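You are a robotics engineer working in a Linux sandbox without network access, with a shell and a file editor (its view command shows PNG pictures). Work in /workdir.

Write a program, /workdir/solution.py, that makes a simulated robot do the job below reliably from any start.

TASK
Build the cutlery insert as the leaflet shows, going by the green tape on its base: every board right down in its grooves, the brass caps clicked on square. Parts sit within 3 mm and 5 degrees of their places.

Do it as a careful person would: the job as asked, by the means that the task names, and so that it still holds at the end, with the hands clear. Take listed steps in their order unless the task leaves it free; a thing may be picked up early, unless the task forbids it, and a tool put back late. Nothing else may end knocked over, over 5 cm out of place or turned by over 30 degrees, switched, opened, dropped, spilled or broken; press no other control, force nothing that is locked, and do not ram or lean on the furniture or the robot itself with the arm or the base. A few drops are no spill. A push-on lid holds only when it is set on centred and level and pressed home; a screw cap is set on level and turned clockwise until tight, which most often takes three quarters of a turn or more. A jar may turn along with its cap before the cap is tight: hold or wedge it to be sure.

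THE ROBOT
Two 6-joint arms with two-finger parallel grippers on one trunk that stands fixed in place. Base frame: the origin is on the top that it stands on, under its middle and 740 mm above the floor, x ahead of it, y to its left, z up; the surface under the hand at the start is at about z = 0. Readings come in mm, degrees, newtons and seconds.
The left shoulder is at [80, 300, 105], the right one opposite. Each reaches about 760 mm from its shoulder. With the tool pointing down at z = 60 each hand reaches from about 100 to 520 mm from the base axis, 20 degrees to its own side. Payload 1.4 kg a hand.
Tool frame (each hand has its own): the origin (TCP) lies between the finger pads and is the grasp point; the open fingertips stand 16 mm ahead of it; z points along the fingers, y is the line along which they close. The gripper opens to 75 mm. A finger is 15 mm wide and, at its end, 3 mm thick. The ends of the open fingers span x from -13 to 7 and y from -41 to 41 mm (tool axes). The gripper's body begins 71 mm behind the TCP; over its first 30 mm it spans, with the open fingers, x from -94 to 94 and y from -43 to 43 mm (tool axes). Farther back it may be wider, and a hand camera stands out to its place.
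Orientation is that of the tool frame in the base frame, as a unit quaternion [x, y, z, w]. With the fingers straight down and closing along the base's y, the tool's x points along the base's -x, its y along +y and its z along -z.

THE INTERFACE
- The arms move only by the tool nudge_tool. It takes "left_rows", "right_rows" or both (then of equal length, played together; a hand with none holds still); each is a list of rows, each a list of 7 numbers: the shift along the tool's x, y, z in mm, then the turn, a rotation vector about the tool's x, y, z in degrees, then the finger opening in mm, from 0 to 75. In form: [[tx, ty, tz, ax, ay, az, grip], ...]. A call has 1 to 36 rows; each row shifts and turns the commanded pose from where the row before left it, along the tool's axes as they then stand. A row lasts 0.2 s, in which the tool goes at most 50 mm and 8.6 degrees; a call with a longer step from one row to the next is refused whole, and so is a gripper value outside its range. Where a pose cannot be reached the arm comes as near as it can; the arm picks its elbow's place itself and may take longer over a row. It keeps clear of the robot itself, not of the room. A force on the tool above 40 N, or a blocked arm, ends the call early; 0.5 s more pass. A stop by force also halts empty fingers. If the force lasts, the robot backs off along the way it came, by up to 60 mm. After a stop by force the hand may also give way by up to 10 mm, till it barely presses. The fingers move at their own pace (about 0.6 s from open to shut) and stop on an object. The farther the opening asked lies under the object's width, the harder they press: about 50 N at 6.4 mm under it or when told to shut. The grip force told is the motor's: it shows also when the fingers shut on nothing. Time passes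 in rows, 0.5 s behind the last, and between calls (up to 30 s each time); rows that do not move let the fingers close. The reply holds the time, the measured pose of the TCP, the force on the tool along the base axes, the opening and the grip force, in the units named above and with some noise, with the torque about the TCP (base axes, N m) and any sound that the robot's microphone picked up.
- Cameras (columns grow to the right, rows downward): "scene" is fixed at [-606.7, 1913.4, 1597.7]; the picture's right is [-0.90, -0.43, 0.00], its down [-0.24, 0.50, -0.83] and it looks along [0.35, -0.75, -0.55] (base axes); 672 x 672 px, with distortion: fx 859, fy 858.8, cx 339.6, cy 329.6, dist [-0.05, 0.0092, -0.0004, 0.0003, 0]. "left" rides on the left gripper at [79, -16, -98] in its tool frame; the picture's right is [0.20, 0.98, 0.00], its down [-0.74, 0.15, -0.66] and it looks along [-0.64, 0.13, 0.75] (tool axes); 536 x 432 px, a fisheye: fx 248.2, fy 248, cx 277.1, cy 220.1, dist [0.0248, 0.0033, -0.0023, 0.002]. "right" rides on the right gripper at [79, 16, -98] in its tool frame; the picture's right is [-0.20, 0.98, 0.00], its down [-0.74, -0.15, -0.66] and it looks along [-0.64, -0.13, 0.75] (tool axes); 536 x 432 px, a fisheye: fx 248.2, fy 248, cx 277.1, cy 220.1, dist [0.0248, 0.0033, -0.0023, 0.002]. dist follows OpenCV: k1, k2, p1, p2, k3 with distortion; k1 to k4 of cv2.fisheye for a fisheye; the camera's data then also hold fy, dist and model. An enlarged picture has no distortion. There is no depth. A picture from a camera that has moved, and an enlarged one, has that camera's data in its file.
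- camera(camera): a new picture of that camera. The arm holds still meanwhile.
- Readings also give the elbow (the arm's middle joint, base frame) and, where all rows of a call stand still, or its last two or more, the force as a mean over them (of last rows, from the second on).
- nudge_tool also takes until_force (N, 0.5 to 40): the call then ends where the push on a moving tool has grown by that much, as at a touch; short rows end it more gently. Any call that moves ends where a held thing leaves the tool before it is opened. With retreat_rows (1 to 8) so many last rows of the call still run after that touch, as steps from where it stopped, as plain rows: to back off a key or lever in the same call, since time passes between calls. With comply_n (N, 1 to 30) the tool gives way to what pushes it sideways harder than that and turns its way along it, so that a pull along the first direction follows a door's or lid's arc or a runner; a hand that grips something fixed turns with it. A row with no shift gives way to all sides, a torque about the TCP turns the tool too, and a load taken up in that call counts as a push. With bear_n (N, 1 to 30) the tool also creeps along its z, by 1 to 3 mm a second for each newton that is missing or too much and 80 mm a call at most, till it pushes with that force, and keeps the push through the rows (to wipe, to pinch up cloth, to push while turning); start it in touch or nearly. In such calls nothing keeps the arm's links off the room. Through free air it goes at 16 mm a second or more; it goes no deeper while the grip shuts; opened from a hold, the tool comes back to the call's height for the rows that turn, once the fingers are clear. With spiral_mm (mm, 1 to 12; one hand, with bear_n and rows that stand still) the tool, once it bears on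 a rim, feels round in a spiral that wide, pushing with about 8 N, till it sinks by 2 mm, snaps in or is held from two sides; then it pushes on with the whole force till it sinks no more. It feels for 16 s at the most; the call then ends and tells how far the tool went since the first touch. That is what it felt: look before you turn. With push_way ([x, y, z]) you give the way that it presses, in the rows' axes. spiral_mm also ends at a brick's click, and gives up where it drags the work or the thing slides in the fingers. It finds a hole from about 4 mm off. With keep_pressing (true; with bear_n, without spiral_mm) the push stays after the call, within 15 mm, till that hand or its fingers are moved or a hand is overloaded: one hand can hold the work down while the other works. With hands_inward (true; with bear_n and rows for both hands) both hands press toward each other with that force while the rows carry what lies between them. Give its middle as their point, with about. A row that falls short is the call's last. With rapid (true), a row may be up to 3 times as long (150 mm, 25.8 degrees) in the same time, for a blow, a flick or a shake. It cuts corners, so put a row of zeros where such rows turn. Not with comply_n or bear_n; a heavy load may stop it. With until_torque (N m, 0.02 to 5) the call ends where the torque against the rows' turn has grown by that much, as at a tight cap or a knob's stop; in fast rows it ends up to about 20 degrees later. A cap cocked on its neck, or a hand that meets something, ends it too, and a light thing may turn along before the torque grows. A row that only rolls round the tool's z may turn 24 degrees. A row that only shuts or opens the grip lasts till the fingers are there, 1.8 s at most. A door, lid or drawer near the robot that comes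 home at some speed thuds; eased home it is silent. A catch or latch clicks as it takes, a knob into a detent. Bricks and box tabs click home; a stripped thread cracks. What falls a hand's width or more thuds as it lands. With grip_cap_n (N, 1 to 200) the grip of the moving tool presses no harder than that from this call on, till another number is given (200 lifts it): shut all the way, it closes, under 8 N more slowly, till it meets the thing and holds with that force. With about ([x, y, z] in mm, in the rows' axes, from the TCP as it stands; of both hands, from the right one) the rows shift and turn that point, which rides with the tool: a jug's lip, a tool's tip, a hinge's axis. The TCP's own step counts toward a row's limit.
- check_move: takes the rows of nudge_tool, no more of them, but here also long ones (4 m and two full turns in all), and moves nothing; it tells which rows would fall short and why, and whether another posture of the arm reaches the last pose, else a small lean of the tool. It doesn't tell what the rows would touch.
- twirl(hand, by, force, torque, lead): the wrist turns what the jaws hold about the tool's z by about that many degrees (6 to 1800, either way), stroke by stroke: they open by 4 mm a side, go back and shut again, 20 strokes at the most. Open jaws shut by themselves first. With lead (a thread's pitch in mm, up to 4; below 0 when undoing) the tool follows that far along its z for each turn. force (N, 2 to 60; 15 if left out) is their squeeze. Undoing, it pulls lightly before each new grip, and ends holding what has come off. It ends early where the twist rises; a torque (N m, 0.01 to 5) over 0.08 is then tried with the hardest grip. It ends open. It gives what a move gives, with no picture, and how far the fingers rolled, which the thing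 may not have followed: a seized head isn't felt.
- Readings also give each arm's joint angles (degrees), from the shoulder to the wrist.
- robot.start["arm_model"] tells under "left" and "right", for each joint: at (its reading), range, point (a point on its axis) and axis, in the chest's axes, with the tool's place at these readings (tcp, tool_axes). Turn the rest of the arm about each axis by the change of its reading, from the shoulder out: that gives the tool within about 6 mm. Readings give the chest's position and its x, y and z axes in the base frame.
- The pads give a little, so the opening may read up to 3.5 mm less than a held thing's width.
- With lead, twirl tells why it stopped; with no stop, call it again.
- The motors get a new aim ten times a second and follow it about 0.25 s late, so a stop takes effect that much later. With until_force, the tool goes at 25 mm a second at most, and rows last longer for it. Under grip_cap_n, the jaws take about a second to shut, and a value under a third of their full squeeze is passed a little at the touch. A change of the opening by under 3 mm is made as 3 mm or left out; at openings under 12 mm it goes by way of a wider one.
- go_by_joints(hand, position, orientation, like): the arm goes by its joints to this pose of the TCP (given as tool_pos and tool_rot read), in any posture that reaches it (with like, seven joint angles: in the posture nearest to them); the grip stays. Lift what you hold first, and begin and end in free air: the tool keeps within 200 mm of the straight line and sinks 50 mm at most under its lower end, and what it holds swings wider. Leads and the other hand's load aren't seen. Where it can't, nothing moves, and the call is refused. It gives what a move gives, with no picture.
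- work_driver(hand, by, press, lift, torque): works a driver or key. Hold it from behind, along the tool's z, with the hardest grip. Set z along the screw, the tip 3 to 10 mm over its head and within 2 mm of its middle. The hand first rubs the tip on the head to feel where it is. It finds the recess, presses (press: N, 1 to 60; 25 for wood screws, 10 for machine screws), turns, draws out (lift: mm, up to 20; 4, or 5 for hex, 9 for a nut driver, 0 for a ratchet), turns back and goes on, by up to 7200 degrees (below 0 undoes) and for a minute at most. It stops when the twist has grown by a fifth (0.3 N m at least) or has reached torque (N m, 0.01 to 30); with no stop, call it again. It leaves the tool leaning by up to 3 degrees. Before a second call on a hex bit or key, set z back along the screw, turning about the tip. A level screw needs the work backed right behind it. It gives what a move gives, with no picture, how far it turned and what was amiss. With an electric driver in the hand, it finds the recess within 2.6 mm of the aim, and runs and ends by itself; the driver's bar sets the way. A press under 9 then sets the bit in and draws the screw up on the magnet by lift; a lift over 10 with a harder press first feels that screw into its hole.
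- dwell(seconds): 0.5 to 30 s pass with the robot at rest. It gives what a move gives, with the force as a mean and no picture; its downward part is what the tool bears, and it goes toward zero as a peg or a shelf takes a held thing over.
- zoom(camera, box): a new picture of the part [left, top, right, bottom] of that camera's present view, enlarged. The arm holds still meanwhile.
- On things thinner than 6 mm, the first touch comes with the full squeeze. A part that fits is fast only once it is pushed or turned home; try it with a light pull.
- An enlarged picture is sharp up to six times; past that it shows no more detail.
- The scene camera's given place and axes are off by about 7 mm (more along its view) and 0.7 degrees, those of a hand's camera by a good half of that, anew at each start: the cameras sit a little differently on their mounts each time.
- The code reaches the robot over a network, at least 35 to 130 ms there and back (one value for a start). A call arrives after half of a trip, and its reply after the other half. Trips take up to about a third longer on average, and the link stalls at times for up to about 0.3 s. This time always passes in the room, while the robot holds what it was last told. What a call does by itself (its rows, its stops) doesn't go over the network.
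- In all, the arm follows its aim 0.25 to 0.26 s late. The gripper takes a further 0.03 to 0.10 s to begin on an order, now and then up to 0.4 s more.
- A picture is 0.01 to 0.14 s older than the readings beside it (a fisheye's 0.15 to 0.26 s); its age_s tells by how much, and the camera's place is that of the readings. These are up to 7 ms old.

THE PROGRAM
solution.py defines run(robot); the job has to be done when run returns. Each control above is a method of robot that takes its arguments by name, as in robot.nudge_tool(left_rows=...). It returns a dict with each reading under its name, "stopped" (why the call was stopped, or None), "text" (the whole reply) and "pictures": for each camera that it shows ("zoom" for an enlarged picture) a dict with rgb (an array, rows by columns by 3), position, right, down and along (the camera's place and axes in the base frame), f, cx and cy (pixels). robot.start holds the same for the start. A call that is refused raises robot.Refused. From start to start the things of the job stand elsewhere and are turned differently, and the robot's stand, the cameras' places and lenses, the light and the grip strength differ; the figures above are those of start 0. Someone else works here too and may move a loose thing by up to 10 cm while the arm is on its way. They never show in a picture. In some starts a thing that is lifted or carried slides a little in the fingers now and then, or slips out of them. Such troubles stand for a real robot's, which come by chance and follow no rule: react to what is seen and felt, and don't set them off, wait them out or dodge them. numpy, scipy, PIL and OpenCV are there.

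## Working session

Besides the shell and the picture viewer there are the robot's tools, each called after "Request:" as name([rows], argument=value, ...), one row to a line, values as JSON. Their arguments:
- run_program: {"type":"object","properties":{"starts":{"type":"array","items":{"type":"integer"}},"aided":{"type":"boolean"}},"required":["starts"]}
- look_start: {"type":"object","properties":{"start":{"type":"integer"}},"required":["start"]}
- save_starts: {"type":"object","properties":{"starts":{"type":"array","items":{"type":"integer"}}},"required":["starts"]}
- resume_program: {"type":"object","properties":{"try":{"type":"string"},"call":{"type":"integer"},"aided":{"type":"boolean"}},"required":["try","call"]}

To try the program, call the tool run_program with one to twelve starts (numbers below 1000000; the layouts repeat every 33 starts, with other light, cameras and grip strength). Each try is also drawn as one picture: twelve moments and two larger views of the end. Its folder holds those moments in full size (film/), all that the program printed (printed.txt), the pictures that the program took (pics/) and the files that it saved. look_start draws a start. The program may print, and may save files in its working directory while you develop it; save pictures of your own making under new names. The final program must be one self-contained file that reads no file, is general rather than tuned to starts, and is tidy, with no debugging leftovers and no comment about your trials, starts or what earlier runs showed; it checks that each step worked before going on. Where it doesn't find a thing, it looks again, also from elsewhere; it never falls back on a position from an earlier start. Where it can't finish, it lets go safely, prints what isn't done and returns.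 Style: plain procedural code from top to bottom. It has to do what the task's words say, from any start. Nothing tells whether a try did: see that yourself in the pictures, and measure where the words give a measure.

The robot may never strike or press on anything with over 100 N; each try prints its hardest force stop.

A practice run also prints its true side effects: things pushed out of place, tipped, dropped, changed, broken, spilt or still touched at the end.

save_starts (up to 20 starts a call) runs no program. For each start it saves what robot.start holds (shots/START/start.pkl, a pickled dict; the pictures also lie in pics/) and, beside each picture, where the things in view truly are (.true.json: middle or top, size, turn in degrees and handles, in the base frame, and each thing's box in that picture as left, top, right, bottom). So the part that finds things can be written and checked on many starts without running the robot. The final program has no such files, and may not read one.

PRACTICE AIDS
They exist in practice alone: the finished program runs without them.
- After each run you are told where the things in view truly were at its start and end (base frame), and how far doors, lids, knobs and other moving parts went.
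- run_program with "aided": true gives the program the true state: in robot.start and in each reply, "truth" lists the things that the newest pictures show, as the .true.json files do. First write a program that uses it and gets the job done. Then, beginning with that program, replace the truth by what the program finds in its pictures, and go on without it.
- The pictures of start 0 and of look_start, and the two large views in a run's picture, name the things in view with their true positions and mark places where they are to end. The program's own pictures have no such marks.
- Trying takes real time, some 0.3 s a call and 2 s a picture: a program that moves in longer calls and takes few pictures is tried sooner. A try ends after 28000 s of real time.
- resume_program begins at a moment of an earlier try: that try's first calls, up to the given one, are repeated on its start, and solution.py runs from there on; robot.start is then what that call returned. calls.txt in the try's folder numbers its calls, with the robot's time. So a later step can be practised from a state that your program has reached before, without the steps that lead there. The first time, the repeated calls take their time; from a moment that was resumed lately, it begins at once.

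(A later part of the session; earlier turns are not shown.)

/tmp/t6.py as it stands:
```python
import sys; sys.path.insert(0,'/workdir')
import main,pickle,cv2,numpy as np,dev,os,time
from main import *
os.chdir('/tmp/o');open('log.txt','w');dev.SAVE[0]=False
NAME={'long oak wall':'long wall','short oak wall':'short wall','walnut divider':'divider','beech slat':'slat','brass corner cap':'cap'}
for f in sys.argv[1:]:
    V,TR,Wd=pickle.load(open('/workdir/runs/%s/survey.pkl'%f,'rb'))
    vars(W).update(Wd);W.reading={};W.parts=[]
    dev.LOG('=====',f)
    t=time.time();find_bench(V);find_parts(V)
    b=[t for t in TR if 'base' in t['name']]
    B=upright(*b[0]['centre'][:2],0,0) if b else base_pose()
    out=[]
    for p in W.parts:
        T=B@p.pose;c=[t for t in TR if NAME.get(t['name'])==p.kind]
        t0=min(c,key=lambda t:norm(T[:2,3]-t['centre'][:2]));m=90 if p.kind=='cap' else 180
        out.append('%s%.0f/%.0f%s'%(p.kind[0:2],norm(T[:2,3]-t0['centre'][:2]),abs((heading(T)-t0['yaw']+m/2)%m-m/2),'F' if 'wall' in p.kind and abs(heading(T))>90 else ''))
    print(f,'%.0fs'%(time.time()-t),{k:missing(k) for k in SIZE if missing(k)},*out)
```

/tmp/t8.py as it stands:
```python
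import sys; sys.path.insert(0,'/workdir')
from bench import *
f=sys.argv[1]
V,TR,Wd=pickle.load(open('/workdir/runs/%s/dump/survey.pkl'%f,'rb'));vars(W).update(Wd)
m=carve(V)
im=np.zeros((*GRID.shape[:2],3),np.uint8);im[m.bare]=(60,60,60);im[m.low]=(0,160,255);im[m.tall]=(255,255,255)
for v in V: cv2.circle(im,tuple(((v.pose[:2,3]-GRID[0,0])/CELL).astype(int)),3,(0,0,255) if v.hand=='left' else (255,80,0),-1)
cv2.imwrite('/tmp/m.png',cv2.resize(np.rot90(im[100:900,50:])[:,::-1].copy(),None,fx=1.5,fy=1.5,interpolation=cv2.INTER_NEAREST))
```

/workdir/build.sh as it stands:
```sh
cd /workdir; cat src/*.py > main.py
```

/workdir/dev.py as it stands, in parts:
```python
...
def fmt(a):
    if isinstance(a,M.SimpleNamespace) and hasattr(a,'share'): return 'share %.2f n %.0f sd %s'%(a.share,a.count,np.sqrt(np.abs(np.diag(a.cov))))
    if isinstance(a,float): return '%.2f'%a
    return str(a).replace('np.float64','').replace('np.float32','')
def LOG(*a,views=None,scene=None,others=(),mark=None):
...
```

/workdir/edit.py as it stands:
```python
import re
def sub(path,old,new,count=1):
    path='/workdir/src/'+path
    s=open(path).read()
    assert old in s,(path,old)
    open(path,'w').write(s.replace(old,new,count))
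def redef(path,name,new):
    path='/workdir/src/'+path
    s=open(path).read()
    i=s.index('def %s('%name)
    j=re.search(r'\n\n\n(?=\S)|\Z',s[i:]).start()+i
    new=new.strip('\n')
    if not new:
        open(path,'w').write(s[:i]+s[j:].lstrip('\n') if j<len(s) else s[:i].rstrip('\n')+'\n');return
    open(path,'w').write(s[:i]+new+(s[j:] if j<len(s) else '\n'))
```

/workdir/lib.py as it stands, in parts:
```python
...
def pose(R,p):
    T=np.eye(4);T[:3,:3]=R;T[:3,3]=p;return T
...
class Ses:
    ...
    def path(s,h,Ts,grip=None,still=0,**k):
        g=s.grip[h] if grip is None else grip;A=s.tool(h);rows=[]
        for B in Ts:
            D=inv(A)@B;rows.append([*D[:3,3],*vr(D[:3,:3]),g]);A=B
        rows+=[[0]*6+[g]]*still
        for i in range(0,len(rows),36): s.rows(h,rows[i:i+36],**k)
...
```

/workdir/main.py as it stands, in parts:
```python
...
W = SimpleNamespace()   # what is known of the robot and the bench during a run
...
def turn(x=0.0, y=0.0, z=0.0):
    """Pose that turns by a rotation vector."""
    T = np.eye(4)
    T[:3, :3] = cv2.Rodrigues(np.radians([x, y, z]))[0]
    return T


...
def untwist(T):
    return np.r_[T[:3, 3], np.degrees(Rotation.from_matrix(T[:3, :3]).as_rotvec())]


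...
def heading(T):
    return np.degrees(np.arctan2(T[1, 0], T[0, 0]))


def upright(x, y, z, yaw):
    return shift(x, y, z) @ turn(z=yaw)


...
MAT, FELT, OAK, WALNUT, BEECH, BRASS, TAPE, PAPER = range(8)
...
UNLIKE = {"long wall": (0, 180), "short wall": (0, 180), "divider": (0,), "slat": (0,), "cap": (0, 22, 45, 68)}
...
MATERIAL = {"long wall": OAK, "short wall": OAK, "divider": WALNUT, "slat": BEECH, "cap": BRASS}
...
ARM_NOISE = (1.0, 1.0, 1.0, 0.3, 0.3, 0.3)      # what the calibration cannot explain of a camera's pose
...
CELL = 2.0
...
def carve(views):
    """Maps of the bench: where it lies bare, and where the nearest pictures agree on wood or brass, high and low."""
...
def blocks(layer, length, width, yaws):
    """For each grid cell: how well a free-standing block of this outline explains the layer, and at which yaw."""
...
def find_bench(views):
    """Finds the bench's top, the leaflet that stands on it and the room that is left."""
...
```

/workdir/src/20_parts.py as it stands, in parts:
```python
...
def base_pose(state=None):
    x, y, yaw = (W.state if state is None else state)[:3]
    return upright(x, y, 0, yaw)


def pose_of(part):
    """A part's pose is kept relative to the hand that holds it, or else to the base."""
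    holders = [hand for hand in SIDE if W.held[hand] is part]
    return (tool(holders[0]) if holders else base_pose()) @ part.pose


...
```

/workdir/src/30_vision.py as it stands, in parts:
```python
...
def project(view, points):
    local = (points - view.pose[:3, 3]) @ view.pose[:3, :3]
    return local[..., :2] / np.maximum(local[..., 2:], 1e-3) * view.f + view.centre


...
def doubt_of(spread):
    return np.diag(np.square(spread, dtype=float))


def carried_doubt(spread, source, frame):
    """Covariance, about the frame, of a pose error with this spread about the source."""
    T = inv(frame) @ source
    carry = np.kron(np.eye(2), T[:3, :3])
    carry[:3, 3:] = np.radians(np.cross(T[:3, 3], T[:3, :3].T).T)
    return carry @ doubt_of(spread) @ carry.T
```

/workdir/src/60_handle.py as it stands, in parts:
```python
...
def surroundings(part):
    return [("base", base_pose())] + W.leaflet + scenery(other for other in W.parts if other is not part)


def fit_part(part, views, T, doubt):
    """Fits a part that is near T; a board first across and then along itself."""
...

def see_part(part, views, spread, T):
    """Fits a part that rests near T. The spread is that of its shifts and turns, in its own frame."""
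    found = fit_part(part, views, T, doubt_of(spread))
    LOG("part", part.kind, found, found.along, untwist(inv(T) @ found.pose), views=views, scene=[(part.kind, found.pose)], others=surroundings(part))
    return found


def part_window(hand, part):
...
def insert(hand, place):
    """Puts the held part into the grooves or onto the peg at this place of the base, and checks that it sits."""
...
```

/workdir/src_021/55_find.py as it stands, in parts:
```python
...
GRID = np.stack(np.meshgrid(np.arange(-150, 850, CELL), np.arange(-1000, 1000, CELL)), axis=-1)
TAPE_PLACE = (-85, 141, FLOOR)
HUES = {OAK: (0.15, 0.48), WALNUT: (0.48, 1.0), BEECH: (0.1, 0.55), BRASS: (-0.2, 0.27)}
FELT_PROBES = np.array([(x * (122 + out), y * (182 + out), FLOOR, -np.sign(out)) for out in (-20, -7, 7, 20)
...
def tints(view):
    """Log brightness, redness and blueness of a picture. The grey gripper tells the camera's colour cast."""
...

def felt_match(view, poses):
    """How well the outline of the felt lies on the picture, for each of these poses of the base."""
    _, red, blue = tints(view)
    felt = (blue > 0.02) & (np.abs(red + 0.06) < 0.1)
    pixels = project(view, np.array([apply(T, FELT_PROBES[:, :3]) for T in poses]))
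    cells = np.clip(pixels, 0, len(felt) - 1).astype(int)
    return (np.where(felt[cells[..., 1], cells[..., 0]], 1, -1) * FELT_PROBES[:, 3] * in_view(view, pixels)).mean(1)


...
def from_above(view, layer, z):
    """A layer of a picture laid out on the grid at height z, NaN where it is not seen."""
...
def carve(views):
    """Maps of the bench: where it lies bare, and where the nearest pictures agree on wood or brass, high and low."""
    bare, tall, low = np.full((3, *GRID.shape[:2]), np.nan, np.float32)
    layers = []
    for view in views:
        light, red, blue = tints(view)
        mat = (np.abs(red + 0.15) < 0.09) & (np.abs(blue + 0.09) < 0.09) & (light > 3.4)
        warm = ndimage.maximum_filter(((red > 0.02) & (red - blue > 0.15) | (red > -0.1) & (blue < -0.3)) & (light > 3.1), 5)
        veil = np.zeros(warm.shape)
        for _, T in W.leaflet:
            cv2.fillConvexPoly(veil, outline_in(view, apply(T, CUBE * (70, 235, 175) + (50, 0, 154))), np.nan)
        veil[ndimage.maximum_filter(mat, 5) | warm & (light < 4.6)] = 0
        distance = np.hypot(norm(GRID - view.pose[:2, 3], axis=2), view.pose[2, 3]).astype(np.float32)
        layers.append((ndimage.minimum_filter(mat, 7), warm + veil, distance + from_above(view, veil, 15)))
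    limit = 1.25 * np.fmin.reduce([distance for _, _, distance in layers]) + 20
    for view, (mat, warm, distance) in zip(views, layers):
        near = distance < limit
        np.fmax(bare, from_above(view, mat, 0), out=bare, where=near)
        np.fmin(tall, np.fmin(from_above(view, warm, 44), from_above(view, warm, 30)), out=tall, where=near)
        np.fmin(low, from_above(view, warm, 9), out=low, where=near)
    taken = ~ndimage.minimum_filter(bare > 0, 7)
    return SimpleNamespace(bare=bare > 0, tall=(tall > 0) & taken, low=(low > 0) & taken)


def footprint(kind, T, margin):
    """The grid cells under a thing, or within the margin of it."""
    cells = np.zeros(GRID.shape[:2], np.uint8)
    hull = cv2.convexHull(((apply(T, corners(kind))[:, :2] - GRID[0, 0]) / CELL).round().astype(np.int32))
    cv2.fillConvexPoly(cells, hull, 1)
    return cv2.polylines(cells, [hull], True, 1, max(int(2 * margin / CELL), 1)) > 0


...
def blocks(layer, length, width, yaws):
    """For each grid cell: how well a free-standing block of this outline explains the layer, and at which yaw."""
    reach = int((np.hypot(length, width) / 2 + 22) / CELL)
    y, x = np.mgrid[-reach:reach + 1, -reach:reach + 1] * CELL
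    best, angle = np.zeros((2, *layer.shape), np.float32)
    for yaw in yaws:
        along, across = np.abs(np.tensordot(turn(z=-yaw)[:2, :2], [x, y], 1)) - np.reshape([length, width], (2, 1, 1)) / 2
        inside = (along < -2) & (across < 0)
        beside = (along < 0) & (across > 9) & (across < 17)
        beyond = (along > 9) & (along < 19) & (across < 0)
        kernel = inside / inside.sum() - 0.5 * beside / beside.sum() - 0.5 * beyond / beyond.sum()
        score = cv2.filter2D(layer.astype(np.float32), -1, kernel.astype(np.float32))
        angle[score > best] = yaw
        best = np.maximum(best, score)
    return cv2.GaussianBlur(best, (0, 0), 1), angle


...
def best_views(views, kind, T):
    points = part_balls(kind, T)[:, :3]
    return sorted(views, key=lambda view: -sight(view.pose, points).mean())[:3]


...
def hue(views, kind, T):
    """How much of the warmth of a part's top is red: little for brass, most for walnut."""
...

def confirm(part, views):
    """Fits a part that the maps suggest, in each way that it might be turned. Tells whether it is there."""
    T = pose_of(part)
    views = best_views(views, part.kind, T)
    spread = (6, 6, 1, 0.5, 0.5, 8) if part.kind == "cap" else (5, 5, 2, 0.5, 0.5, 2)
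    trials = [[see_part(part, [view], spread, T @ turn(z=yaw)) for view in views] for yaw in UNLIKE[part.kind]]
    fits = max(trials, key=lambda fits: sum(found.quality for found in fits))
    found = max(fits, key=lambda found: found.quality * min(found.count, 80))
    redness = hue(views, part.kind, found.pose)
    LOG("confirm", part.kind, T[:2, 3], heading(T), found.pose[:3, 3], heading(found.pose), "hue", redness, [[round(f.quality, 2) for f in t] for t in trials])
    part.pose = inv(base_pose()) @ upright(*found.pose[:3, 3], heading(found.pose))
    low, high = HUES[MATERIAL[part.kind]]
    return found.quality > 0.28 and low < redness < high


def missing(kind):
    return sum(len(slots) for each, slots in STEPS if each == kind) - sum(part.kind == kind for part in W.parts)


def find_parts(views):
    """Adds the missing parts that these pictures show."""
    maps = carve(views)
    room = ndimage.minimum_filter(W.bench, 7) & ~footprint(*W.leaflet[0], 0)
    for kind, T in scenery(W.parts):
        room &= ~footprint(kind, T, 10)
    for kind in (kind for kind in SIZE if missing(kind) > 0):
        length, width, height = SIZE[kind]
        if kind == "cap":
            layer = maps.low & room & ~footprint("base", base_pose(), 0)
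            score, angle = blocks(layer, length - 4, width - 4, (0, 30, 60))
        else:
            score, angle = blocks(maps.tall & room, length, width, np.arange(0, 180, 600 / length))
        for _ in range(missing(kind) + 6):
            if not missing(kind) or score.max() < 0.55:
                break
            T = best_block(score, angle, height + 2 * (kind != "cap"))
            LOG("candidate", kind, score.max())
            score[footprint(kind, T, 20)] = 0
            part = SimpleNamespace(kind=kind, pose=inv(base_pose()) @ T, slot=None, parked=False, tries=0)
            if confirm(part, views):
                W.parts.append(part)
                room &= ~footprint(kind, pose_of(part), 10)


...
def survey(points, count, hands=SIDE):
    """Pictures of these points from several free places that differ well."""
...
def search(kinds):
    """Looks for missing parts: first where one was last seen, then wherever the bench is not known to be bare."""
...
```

View /tmp/m.png

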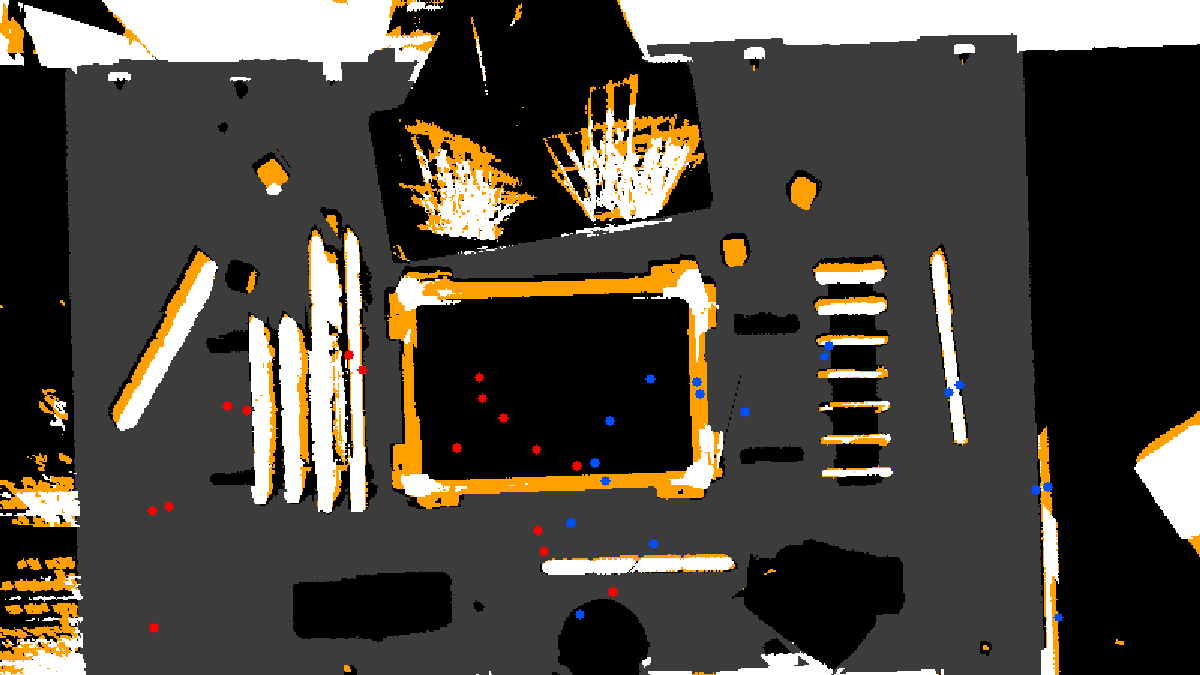

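```bash
cd /workdir; ls runs/*/survey.pkl runs/*/dump/survey.pkl; cat > /tmp/e.py <<'E'
import sys; sys.path.insert(0,'/workdir')
from edit import *
redef('60_handle.py','see_part','''
def see_part(part, views, spread, T):
    """Fits a part that rests near T. The spread is that of its shifts and turns, in its own frame."""
    found = fit_part(part, views, T, doubt_of(spread) + carried_doubt(ARM_NOISE, views[0].pose, T))
    LOG("part", part.kind, found, found.along, untwist(inv(T) @ found.pose), views=views, scene=[(part.kind, found.pose)], others=surroundings(part))
    return found
''')
sub('55_find.py','''    bare, tall, low = np.full((3, *GRID.shape[:2]), np.nan, np.float32)
''','''    bare, tall = np.full((2, *GRID.shape[:2]), np.nan, np.float32)
    low = np.zeros(bare.shape)
''')
sub('55_find.py','''        np.fmin(low, from_above(view, warm, 9), out=low, where=near)
''','''        low += near * np.nan_to_num(from_above(view, warm, 9) - 0.6)
''')
sub('55_find.py','''tall=(tall > 0) & taken,''','''tall=ndimage.binary_dilation(tall > 0) & taken,''')
sub('55_find.py','''    best, angle = np.zeros((2, *layer.shape), np.float32)
''','''    best, angle = np.zeros((2, *layer.shape), np.float32)
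    left, top, wide, high = cv2.boundingRect(np.uint8(layer))
    part = np.s_[max(top - 8, 0):top + high + 8, max(left - 8, 0):left + wide + 8]
''')
sub('55_find.py','''        score = cv2.filter2D(layer.astype(np.float32), -1, kernel.astype(np.float32))
        angle[score > best] = yaw
        best = np.maximum(best, score)
''','''        score = cv2.filter2D(np.float32(layer[part]), -1, np.float32(kernel), borderType=cv2.BORDER_CONSTANT)
        angle[part][score > best[part]] = yaw
        best[part] = np.maximum(best[part], score)
''')
s=open('/tmp/t6.py').read()
s=s.replace("open('/workdir/runs/%s/survey.pkl'%f,'rb')","open(f,'rb')").replace("open('log.txt','w');","").replace("os.chdir('/tmp/o')","os.makedirs('/tmp/o/%d'%len(sys.argv),exist_ok=True);os.chdir('/tmp/o/%d'%len(sys.argv));open('log.txt','w')").replace("print(f,","print(f.split('/')[3],")
open('/tmp/t6.py','w').write(s)
E
python /tmp/e.py; sh build.sh; F=(/workdir/runs/*/survey.pkl /workdir/runs/*/dump/survey.pkl); n=${#F[@]}; h=$((n/2-1)); (OMP_NUM_THREADS=1 python /tmp/t6.py ${F[@]:0:$h} > /tmp/a.txt 2>&1 &  OMP_NUM_THREADS=1 python /tmp/t6.py ${F[@]:$h} > /tmp/b.txt 2>&1; wait); cat /tmp/a.txt /tmp/b.txt
```

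```text
runs/014_start17/survey.pkl
runs/014_start19/survey.pkl
runs/015_start10/survey.pkl
runs/016_start10/survey.pkl
runs/016_start17/survey.pkl
runs/016_start7/survey.pkl
runs/017_start2/survey.pkl
runs/017_start7/survey.pkl
runs/021_start2/dump/survey.pkl
runs/021_start3/dump/survey.pkl
runs/022_start0/dump/survey.pkl
runs/022_start5/dump/survey.pkl
Traceback (most recent call last):
  File "/tmp/t6.py", line 10, in <module>
    t=time.time();find_bench(V);find_parts(V)
                  ~~~~~~~~~~^^^
  File "/workdir/main.py", line 1023, in find_bench
    W.bare = carve(views).bare
             ~~~~~^^^^^^^
  File "/workdir/main.py", line 958, in carve
    light, red, blue = tints(view)
                       ~~~~~^^^^^^
  File "/workdir/main.py", line 890, in tints
    if view.hand not in W.tint:
                        ^^^^^^
AttributeError: 'types.SimpleNamespace' object has no attribute 'tint'
016_start7 14s {} lo8/1 lo7/0 sh9/1 sh9/1 di3/0 di4/1 di11/1 sl4/1 sl4/1 sl5/0 sl4/1 sl6/0 sl2/1 sl2/0 ca10/2 ca612/23 ca552/43 ca12/0
017_start2 19s {'cap': 1} lo12/0 lo10/1 sh14/0 sh13/1 di8/0 di5/0 di13/1 sl8/1 sl7/0 sl8/1 sl7/0 sl9/1 sl8/0 sl8/0 ca13/4 ca625/33 ca616/20
017_start7 16s {} lo8/0 lo7/0 sh8/0 sh8/0 di3/0 di5/0 di9/2 sl6/1 sl6/1 sl6/0 sl6/1 sl6/0 sl3/0 sl3/0 ca10/3 ca612/22 ca553/36 ca14/2
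021_start2 14s {'cap': 1} lo13/0 lo12/0 sh12/0 sh14/0 di4/0 di8/0 di11/0 sl8/0 sl8/0 sl8/0 sl8/0 sl8/1 sl8/0 sl9/0 ca11/6 ca628/32 ca614/21
021_start3 13s {'slat': 5} lo19/2 lo18/2 sh24/2 sh22/2 di25/1 di13/2 di8/2 sl8/2 sl19/2 ca32/2 ca665/27 ca677/23 ca27/5
022_start0 14s {} lo19/3 lo20/3 sh21/2 sh21/3 di18/3 di27/3 di32/3 sl27/3 sl24/3 sl25/3 sl29/3 sl31/3 sl25/3 sl29/3 ca31/3 ca30/1 ca657/13 ca715/11
022_start5 19s {'cap': 1} lo19/2 lo23/2 sh24/2 sh26/2 di17/2 di4/2 di30/1 sl14/2 sl15/2 sl10/1 sl11/2 sl11/2 sl12/3 sl206/90 ca685/23 ca34/1 ca606/21
```

```bash
cd /tmp/o; python /tmp/t8.py 021_start3; cp /tmp/m.png /tmp/m1.png; python /tmp/t8.py 021_start2; python - <<'E'
import cv2,numpy as np
cv2.imwrite('/tmp/m.png',np.vstack([cv2.imread('/tmp/m1.png')[:620],cv2.imread('/tmp/m.png')[:620]]))
E
grep -E "=====|candidate (slat|cap)|confirm (slat|cap)" /tmp/o/8/log.txt | sed 's/  */ /g' | awk '/=====/{f=/021_start3|022_start5/} f' | cut -c1-170 | paste - - | cut -c1-200 | head -60
```

```text
0 ===== /workdir/runs/021_start3/dump/survey.pkl	0 candidate slat 0.9787905
0 confirm slat [ 222. -240.] 94.38 [ 218.18 -243.22 48.35] 92.03 hue 0.16 [[(0.43), (0.96), (0.78)]]	0 candidate slat 0.9739446
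0 confirm slat [ 478. -236.] 87.64 [ 484.28 -234.91 49.22] 91.76 hue -0.25 [[(0.94), (0.79), (0.43)]]	0 candidate slat 0.96569985
0 confirm slat [ 434. -238.] 94.38 [ 440.41 -236.09 48.79] 91.89 hue 0.08 [[(0.98), (0.66), (0.42)]]	0 candidate slat 0.8253987
0 confirm slat [780. 332.] 80.90 [777.05 328.45 46.99] 80.68 hue 0.36 [[(0.0), (0.01), (0.0)]]	0 candidate slat 0.8158332
0 confirm slat [ 390. -230.] 94.38 [ 396.62 -237.35 48.23] 91.83 hue 0.02 [[(0.94), (0.5), (0.99)]]	0 candidate slat 0.7954384
0 confirm slat [194. 318.] 87.64 [197.62 317.31 48.3 ] 86.81 hue 0.38 [[(0.18), (0.17), (0.12)]]	0 candidate slat 0.77549374
0 confirm slat [452. -28.] 13.48 [455.84 -29.81 48.9 ] 12.46 hue 0.36 [[(0.09), (0.08), (0.15)]]	0 candidate slat 0.77439654
0 confirm slat [ -58. -376.] 94.38 [ -58. -375.99 48. ] 94.38 hue 0.00 [[(0.0), (0.0), (0.0)]]	0 candidate slat 0.7583049
0 confirm slat [ -46. -180.] 60.67 [ -45.98 -179.96 48. ] 60.67 hue 0.00 [[(0.0), (0.0), (0.0)]]	0 candidate slat 0.75562906
0 confirm slat [ 264. -218.] 94.38 [ 264.79 -229.72 48.17] 91.72 hue 0.32 [[(0.28), (0.29), (0.2)]]	0 candidate slat 0.74549884
0 confirm slat [ -48. -262.] 114.61 [ -48.02 -261.96 48. ] 114.61 hue 0.00 [[(0.0), (0.0), (0.0)]]	0 candidate slat 0.7376577
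0 confirm slat [216. -34.] 114.61 [212.04 -36.39 47.77] 114.88 hue 0.37 [[(0.06), (0.1), (0.1)]]	0 candidate slat 0.72033733
0 confirm slat [-66. 132.] 107.87 [-59.84 135.79 47.14] 107.02 hue 0.35 [[(0.08), (0.0), (0.0)]]	0 candidate cap 0.93816614
0 confirm cap [536. 630.] 30.00 [542.85 638.59 13.72] 99.82 hue 0.12 [[(0.03), (0.07), (0.1)], [(0.03), (0.03), (0.09)], [(0.04), (0.08), (0.05)], [(0.03), (0.93), (0.06)	0 candidate cap 0.8993662
0 confirm cap [-60. -82.] 0.00 [-60. -82. 12.] 0.00 hue 0.00 [[0.0, 0.0, 0.0], [0.0, 0.0, 0.0], [0.0, 0.0, 0.0], [0.0, 0.0, 0.0]]	0 candidate cap 0.8950357
0 confirm cap [ 650. -134.] 30.00 [ 648.03 -134.18 11.62] 54.98 hue 0.23 [[(0.57), (0.63), (0.69)], [(0.89), (0.9), (0.77)], [(0.72), (0.57), (0.58)], [(0.21), (0.17), (0	0 candidate cap 0.8836604
0 confirm cap [ 570. -144.] 30.00 [ 562.41 -147.59 11.17] 50.64 hue 0.22 [[(0.56), (0.78), (0.75)], [(0.94), (0.77), (0.95)], [(0.35), (0.39), (0.42)], [(0.25), (0.21), (	0 candidate cap 0.8809199
0 confirm cap [570. 544.] 60.00 [580.83 552.66 13.79] 122.51 hue 0.20 [[(0.12), (0.01), (0.2)], [(0.03), (0.01), (0.01)], [(0.64), (0.09), (0.06)], [(0.79), (0.15), (0.22	0 ===== /workdir/runs/022_sta
0 candidate slat 0.9879494	0 confirm slat [ 438. -336.] 87.64 [ 438.62 -334.41 48.05] 91.90 hue 0.23 [[(1.0), (0.63), (0.42)]]
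0 candidate slat 0.9803615	0 confirm slat [ 480. -336.] 94.38 [ 482.36 -332.78 48.63] 92.27 hue 0.21 [[(1.0), (0.64), (0.42)]]
0 candidate slat 0.96877027	0 confirm slat [ 220. -344.] 87.64 [ 219.34 -342.96 48.11] 91.41 hue 0.23 [[(0.95), (0.33), (0.51)]]
0 candidate slat 0.9515932	0 confirm slat [ 394. -338.] 94.38 [ 394.71 -338.55 48.38] 92.15 hue 0.19 [[(0.6), (0.62), (0.6)]]
0 candidate slat 0.8535304	0 confirm slat [ 266. -346.] 94.38 [ 264.45 -342.82 49.26] 92.09 hue 0.23 [[(0.96), (1.0), (0.28)]]
0 candidate slat 0.83055884	0 confirm slat [ 350. -342.] 94.38 [ 351.83 -337.6 48.4 ] 92.52 hue 0.19 [[(0.99), (0.58), (0.92)]]
0 candidate slat 0.82306325	0 confirm slat [774. 350.] 94.38 [775.45 350.33 48.91] 94.48 hue 0.42 [[(0.0), (0.0), (0.0)]]
0 candidate slat 0.8208428	0 confirm slat [200. 220.] 87.64 [197.19 230.94 48.45] 88.44 hue 0.35 [[(0.05), (0.2), (0.25)]]
0 candidate slat 0.80755186	0 confirm slat [ 448. -132.] 6.74 [ 442.66 -132.89 47.9 ] 4.30 hue 0.35 [[(0.07), (0.19), (0.15)]]
0 candidate slat 0.7882866	0 confirm slat [ -52. -410.] 101.12 [ -51.98 -410.09 48. ] 101.12 hue 0.00 [[(0.0), (0.0), (0.0)]]
0 candidate slat 0.7869085	0 confirm slat [ 796. -294.] 101.12 [ 796.05 -294.22 47.97] 100.81 hue 0.43 [[(0.05), (0.08), (0.0)]]
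0 candidate slat 0.76948637	0 confirm slat [ 240. -140.] 0.00 [ 241.2 -139.28 48.32] 0.19 hue 0.36 [[(0.23), (0.32), (0.3)]]
0 candidate cap 0.97754776	0 confirm cap [ 592. -272.] 60.00 [ 593.97 -271.58 11.9 ] 58.52 hue 0.23 [[(1.0), (0.77), (0.91)], [(0.43), (0.62), (0.64)], [(0.19), (0.34), (0.11)], [(0.54), (0.56), (0
0 candidate cap 0.8821338	0 confirm cap [554. 352.] 30.00 [552.29 354.92 12.19] 29.64 hue 0.29 [[(0.02), (0.0), (0.12)], [(0.02), (0.0), (0.0)], [(0.0), (0.0), (0.0)], [(0.03), (0.02), (0.0)]]
0 candidate cap 0.86709905	0 confirm cap [618. 436.] 30.00 [615.68 436.19 11.16] 37.34 hue 0.23 [[(0.81), (0.74), (0.49)], [(0.78), (0.6), (0.91)], [(0.24), (0.36), (0.12)], [(0.36), (0.37), (0.23)
0 candidate cap 0.84944487	0 confirm cap [212. 268.] 60.00 [212.64 259.21 12.84] 101.73 hue 0.36 [[(0.0), (0.0), (0.0)], [(0.04), (0.05), (0.0)], [(0.01), (0.1), (0.01)], [(0.03), (0.02), (0.0)]]
0 candidate cap 0.8312261	0 confirm cap [778. 244.] 0.00 [776.87 243.46 11.71] 45.50 hue -0.04 [[0.0, 0.0, 0.0], [0.0, (0.15), 0.0], [0.0, (0.18), 0.0], [0.0, 0.0, 0.0]]
0 candidate cap 0.8304982	0 confirm cap [ 512. -178.] 0.00 [ 513.05 -181.21 12.05] 15.35 hue 0.21 [[(0.83), (0.89), 0.0], [(0.83), (0.94), (0.02)], [(0.24), (0.28), 0.0], [(0.28), (0.19), 0.0]]
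0 candidate cap 0.81754863	0 confirm cap [414. 274.] 60.00 [413.81 276.75 11.95] 83.12 hue 0.29 [[(0.01), (0.01), (0.01)], [(0.05), (0.05), (0.13)], [(0.02), (0.02), (0.09)], [(0.01), (0.01), (0.0)
0 candidate cap 0.800056	0 confirm cap [-58. -98.] 30.00 [-58. -98. 12.] 30.00 hue 0.00 [[0.0, 0.0, 0.0], [0.0, 0.0, 0.0], [0.0, 0.0, 0.0], [0.0, 0.0, 0.0]]
0 candidate cap 0.78297883	0 confirm cap [-66. 126.] 30.00 [-66. 126. 12.] 30.00 hue 0.00 [[0.0, 0.0, 0.0], [0.0, 0.0, 0.0], [0.0, 0.0, 0.0], [0.0, 0.0, 0.0]]
0 candidate cap 0.7720156	0 confirm cap [-66. 80.] 0.00 [-66. 80. 12.] 0.00 hue 0.00 [[0.0, 0.0, 0.0], [0.0, 0.0, 0.0], [0.0, 0.0, 0.0], [0.0, 0.0, 0.0]]
```

View /tmp/m.png

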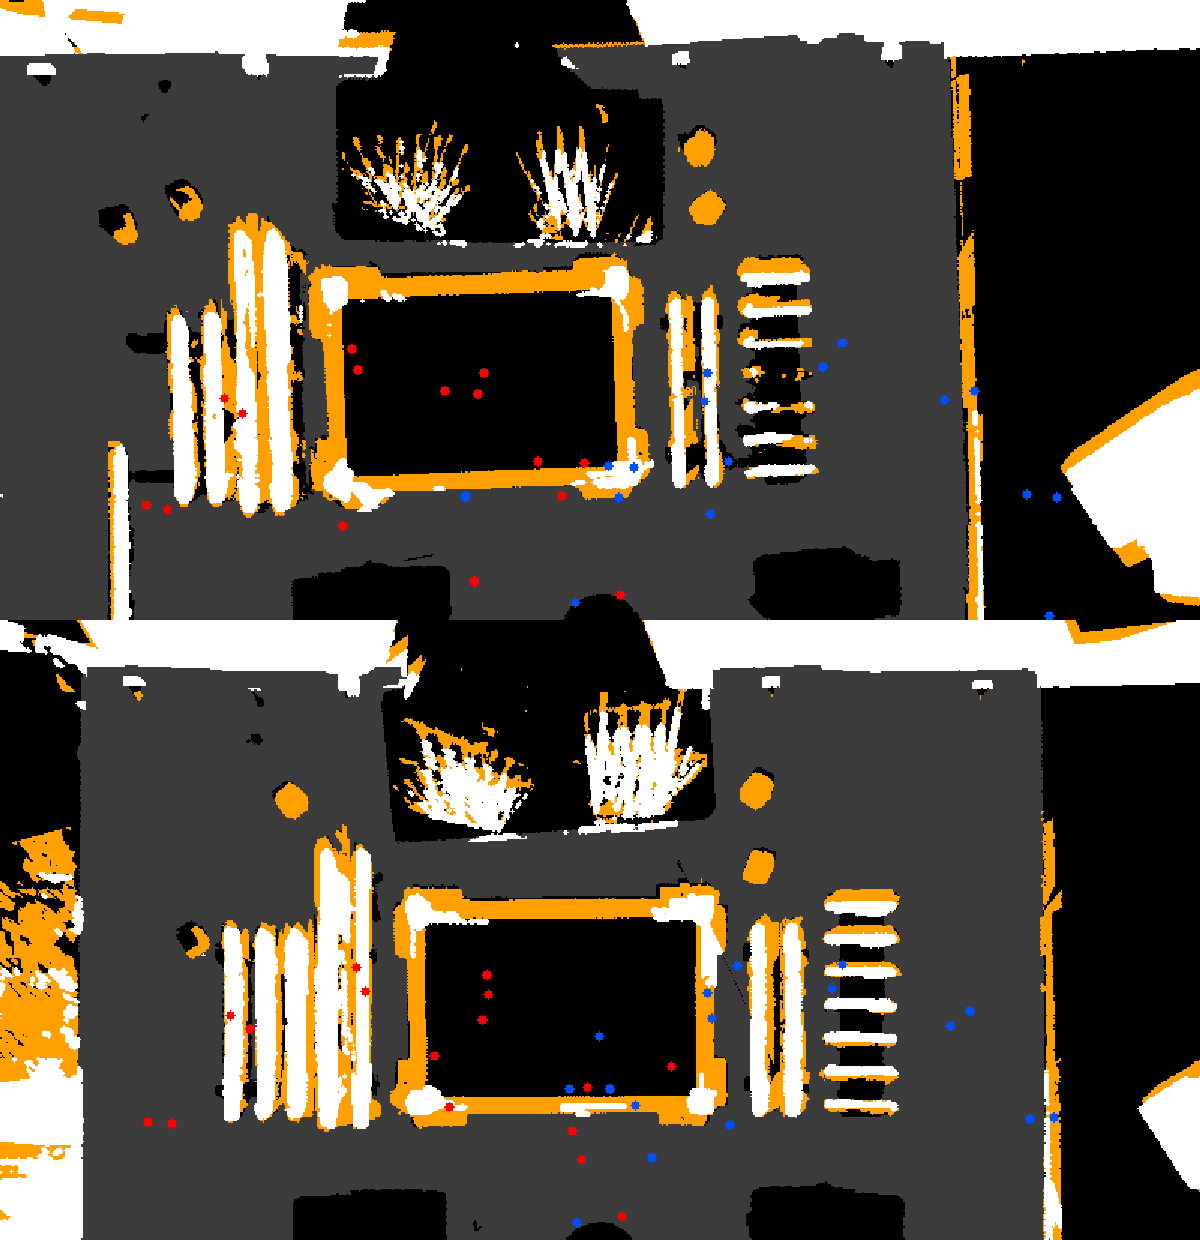

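```bash
cd /workdir; cat > /tmp/e.py <<'E'
import sys; sys.path.insert(0,'/workdir')
from edit import *
sub('55_find.py','''def felt_match(view, poses):''','''def materials(view):
    """Masks of a picture: the bench's mat, and wood or brass."""
    light, red, blue = tints(view)
    mat = (np.abs(red + 0.15) < 0.09) & (np.abs(blue + 0.09) < 0.09) & (light > 3.4)
    warm = ((red > 0.02) & (red - blue > 0.15) | (red > -0.1) & (blue < -0.3)) & (light > 3.1) | (light > 5.45)
    return mat & ~warm, warm, light


def felt_match(view, poses):''')
sub('55_find.py','''        light, red, blue = tints(view)
        mat = (np.abs(red + 0.15) < 0.09) & (np.abs(blue + 0.09) < 0.09) & (light > 3.4)
        warm = ndimage.maximum_filter(((red > 0.02) & (red - blue > 0.15) | (red > -0.1) & (blue < -0.3)) & (light > 3.1), 5)
''','''        mat, warm, light = materials(view)
        warm = ndimage.maximum_filter(warm, 5)
''')
sub('55_find.py','''low=(low > 0) & taken)''','''low=(0.6 + 0.4 * (low > 0)) * taken)''')
sub('55_find.py','''    left, top, wide, high = cv2.boundingRect(np.uint8(layer))''','''    left, top, wide, high = cv2.boundingRect(np.uint8(layer > 0))''')
redef('55_find.py','confirm','''
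def confirm(part, views):
    """Fits a part that the maps suggest, in each way that it might be turned. Tells whether it is there."""
    T = pose_of(part)
    views = best_views(views, part.kind, T)
    spread = (6, 6, 1, 0.5, 0.5, 8) if part.kind == "cap" else (5 + 3 * (part.kind == "slat"), 5, 2, 0.5, 0.5, 2)
    trials = [[see_part(part, [view], spread, T @ turn(z=yaw)) for view in views] for yaw in UNLIKE[part.kind]]
    fits = max(trials, key=lambda fits: sum(found.quality for found in fits))
    found = max(fits, key=lambda found: found.quality * min(found.count, 80))
    again = [see_part(part, [view], (2, 2, 1, 0.5, 0.5, 1), found.pose).quality for view in views]
    redness = hue(views, part.kind, found.pose)
    LOG("confirm", part.kind, T[:2, 3], heading(T), found.pose[:3, 3], heading(found.pose), "hue", redness, "q", found.quality, np.array(again))
    part.pose = inv(base_pose()) @ upright(*found.pose[:3, 3], heading(found.pose))
    low, high = HUES[MATERIAL[part.kind]]
    return np.mean(sorted(again)[-2:]) > 0.4 and low < redness < high
''')
sub('55_find.py','BEECH: (0.1, 0.55), BRASS: (-0.2, 0.27)','BEECH: (-9, 0.5), BRASS: (-9, 0.3)')
sub('55_find.py','''    room = ndimage.minimum_filter(W.bench, 7) & ~footprint(*W.leaflet[0], 0)
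''','''    room = ndimage.minimum_filter(W.bench, 21) & ~footprint(*W.leaflet[0], 0)
    room &= ~(footprint("base", base_pose(), 20) & ~ndimage.minimum_filter(footprint("base", base_pose(), 0), 25))
''')
sub('55_find.py','''layer = maps.low & room & ~footprint("base", base_pose(), 0)''','''layer = maps.low * (room & ~footprint("base", base_pose(), 0))''')
sub('55_find.py','''range(missing(kind) + 6):
            if not missing(kind) or score.max() < 0.55:''','''range(missing(kind) + 10):
            if not missing(kind) or score.max() < 0.3:''')
s=open('/tmp/t6.py').read()
s=s.replace("W.parts=[]","W.parts=[];W.tint=getattr(W,'tint',{})")
s=s.replace("    b=[t for t in TR if 'base' in t['name']]\n    B=upright(*b[0]['centre'][:2],0,0) if b else base_pose()","    B=upright(340,[t for t in TR if 'slat' in t['name']][0]['centre'][1]+395,0,0)")
open('/tmp/t6.py','w').write(s)
E
python /tmp/e.py; sh build.sh; cat > /tmp/t6.sh <<'E'
F=(/workdir/runs/01[67]*/survey.pkl /workdir/runs/*/dump/survey.pkl); n=${#F[@]}; h=$(((n-1)/2)); (OMP_NUM_THREADS=1 python /tmp/t6.py ${F[@]:0:$h} > /tmp/a.txt 2>&1 &  OMP_NUM_THREADS=1 python /tmp/t6.py ${F[@]:$h} > /tmp/b.txt 2>&1; wait); cat /tmp/a.txt /tmp/b.txt
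E
rm -rf /tmp/o/[0-9]*; bash /tmp/t6.sh; cat /tmp/o/*/log.txt | grep confirm | sed 's/  */ /g' | python -c "
import sys,re,numpy as np,collections
d=collections.defaultdict(list)
for l in sys.stdin:
    m=re.search(r'confirm (.*?) \[.* hue (\S+) q (\S+) \[(.*)\]',l);d[m[1]].append((round(np.mean(sorted(map(float,m[4].split()))[-2:]),2),float(m[2])))
for k in d: print(k,*['%.2f/%.2f'%x for x in sorted(d[k]) if 0.15<x[0]<0.7], 'hue range of good',min(x[1] for x in d[k] if x[0]>.6),max(x[1] for x in d[k] if x[0]>.6))
"
```

```text
016_start10 18s {'divider': 1, 'cap': 2} lo5/1 lo2/0 sh6/0 sh4/0 di6/1 di2/0 sl3/0 sl3/0 sl3/0 sl6/1 sl3/0 sl4/0 sl4/0 ca596/18 ca5/3
016_start17 15s {'cap': 2} lo3/0 lo4/0 sh1/0 sh3/0 di5/0 di3/0 di3/1 sl3/0 sl5/0 sl2/0 sl3/0 sl3/0 sl1/0 sl3/1 ca4/2 ca5/1
016_start7 16s {'cap': 1} lo3/0 lo0/0 sh3/0 sh3/0 di2/0 di2/0 di7/2 sl4/0 sl5/1 sl4/1 sl4/0 sl5/1 sl2/0 sl2/0 ca2/1 ca615/20 ca5/0
017_start2 17s {'cap': 1} lo4/0 lo4/0 sh5/0 sh5/0 di7/0 di3/0 di5/0 sl7/0 sl6/0 sl6/0 sl6/0 sl7/0 sl7/0 sl7/1 ca628/35 ca6/2 ca618/10
017_start7 17s {'cap': 1} lo2/0 lo0/0 sh2/0 sh2/0 di3/0 di2/0 di7/2 sl4/0 sl6/1 sl4/1 sl6/1 sl3/0 sl3/0 sl3/0 ca3/2 ca5/1 ca614/19
021_start2 15s {} lo8/0 lo6/0 sh6/0 sh8/0 di4/0 di7/0 di6/0 sl6/0 sl5/0 sl5/0 sl6/0 sl6/0 sl7/0 sl6/1 ca626/34 ca6/2 ca5/1 ca616/21
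021_start3 16s {'slat': 1} lo5/0 lo3/0 sh8/0 sh7/0 di10/1 di2/0 di6/0 sl8/0 sl7/0 sl6/0 sl6/0 sl8/0 sl6/0 ca697/15 ca685/22 ca9/4 ca5/6
022_start0 17s {'cap': 1} lo3/1 lo4/0 sh4/1 sh6/0 di1/0 di10/1 di7/0 sl5/0 sl9/0 sl5/1 sl5/0 sl5/1 sl4/0 sl4/0 ca8/7 ca4/1 ca687/12
022_start5 16s {'cap': 1} lo5/0 lo6/0 sh6/0 sh9/0 di2/0 di5/0 di6/1 sl3/0 sl4/0 sl3/1 sl6/0 sl4/0 sl3/0 sl3/0 ca704/20 ca622/29 ca5/1
long wall 0.42/0.37 0.44/0.37 0.46/0.35 0.52/0.35 0.56/0.35 0.57/0.31 0.58/0.30 0.60/0.37 0.64/0.38 0.66/0.33 0.66/0.36 0.66/0.37 0.68/0.32 hue range of good 0.32 0.38
short wall 0.44/0.29 0.45/0.32 0.45/0.58 0.50/0.35 0.51/0.36 0.54/0.57 0.55/0.35 0.55/0.56 0.55/0.59 0.57/0.30 0.58/0.37 0.62/0.55 0.62/0.55 0.62/0.59 0.64/0.58 0.67/0.57 0.68/0.29 0.68/0.30 0.68/0.33 0.68/0.54 0.68/0.54 0.69/0.32 hue range of good 0.29 0.59
divider 0.16/0.31 0.16/0.31 0.28/0.36 0.35/0.58 0.42/0.57 0.42/0.57 0.46/0.58 0.46/0.59 0.54/0.59 0.57/0.57 0.58/0.57 0.61/0.61 0.62/0.58 0.63/0.55 0.64/0.56 0.65/0.54 0.65/0.56 0.65/0.56 0.68/0.55 0.68/0.56 0.68/0.57 hue range of good 0.52 0.61
slat 0.20/0.42 0.62/0.34 0.65/0.32 hue range of good -0.25 0.34
cap 0.17/0.36 0.17/0.40 0.18/0.04 0.20/0.30 0.22/0.51 0.26/-2.14 0.26/0.37 0.31/-3.05 0.31/0.34 0.42/0.36 0.48/0.01 0.51/0.31 0.58/0.12 0.59/0.24 0.61/0.03 0.62/0.03 0.63/0.23 hue range of good 0.03 0.25
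```

```bash
cd /tmp/o; cat > /tmp/t9.py <<'E'
import sys; sys.path.insert(0,'/workdir')
from bench import *
rows=[]
for f in ['016_start10','016_start17','016_start7','017_start2','022_start0/dump','022_start5/dump']:
    V,TR,Wd=pickle.load(open('/workdir/runs/%s/survey.pkl'%f,'rb'));vars(W).update(Wd);W.tint=getattr(W,'tint',{});W.parts=[];W.reading={}
    find_bench(V);m=carve(V)
    d=[t for t in TR if 'slat' in t['name']][0]['centre'][1]+395
    B=base_pose()@inv(upright(340,d,0,0))
    score,angle=blocks(m.low*ndimage.minimum_filter(W.bench,21),24,24,(0,30,60))
    row=[]
    for t in [t for t in TR if 'cap' in t['name']][:2]:
        T=B@upright(*t['centre'][:2],12,t['yaw']);c=((T[:2,3]-GRID[0,0])/CELL).astype(int)
        print(f,t['centre'],'score %.2f'%score[c[1]-5:c[1]+6,c[0]-5:c[0]+6].max(),[(int(norm(v.pose[:3,3]-T[:3,3])),round(see_part(SimpleNamespace(kind='cap'),[v],(3,3,1,.5,.5,3),T).quality,2)) for v in best_views(V,'cap',T)])
        for v in best_views(V,'cap',T):
            p=project(v,T[:3,3]).astype(int);im=cv2.copyMakeBorder(v.rgb[...,::-1],40,40,40,40,0)[p[1]:p[1]+80,p[0]:p[0]+80]
            row.append(cv2.resize(im,(160,160),interpolation=cv2.INTER_CUBIC) if im.size else np.zeros((160,160,3),np.uint8))
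    row+=[np.zeros((160,160,3),np.uint8)]*(6-len(row));rows.append(np.hstack(row))
cv2.imwrite('/tmp/m.png',np.vstack(rows))
E
python /tmp/t9.py | sed 's/np.float64//g'
```

```text
016_start10 [572.0, 399.0, 6.0] score 0.52 [(395, (0.84)), (426, (0.8)), (473, (0.0))]
016_start10 [579.0, 495.0, 6.0] score 0.60 [(425, (0.84)), (427, (0.91)), (644, (0.25))]
016_start17 [502.0, 122.0, 6.0] score 0.61 [(375, (0.9)), (415, (0.85)), (454, (0.97))]
016_start17 [528.0, 193.0, 6.0] score 0.63 [(389, (0.92)), (397, (0.94)), (506, (0.91))]
016_start7 [629.0, 190.0, 6.0] score 0.61 [(437, (1.0)), (441, (0.96)), (565, (0.97))]
016_start7 [502.0, 290.0, 6.0] score 0.70 [(360, (0.94)), (395, (0.94)), (420, (0.97))]
017_start2 [618.0, 404.0, 6.0] score 0.58 [(463, (0.98)), (502, (0.97)), (420, (0.82))]
017_start2 [431.0, 535.0, 6.0] score 0.63 [(369, (0.22)), (409, (0.15)), (422, (0.99))]
022_start0/dump [645.0, 171.0, 6.0] score 0.70 [(460, (0.57)), (469, (0.87)), (564, (0.44))]
022_start0/dump [507.0, 251.0, 6.0] score 0.61 [(372, (0.82)), (406, (0.45)), (448, (0.91))]
022_start5/dump [499.0, 456.0, 6.0] score 0.60 [(382, (0.88)), (382, (0.04)), (598, (0.07))]
022_start5/dump [639.0, 412.0, 6.0] score 0.57 [(467, (0.9)), (516, (0.93)), (432, (0.5))]
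```

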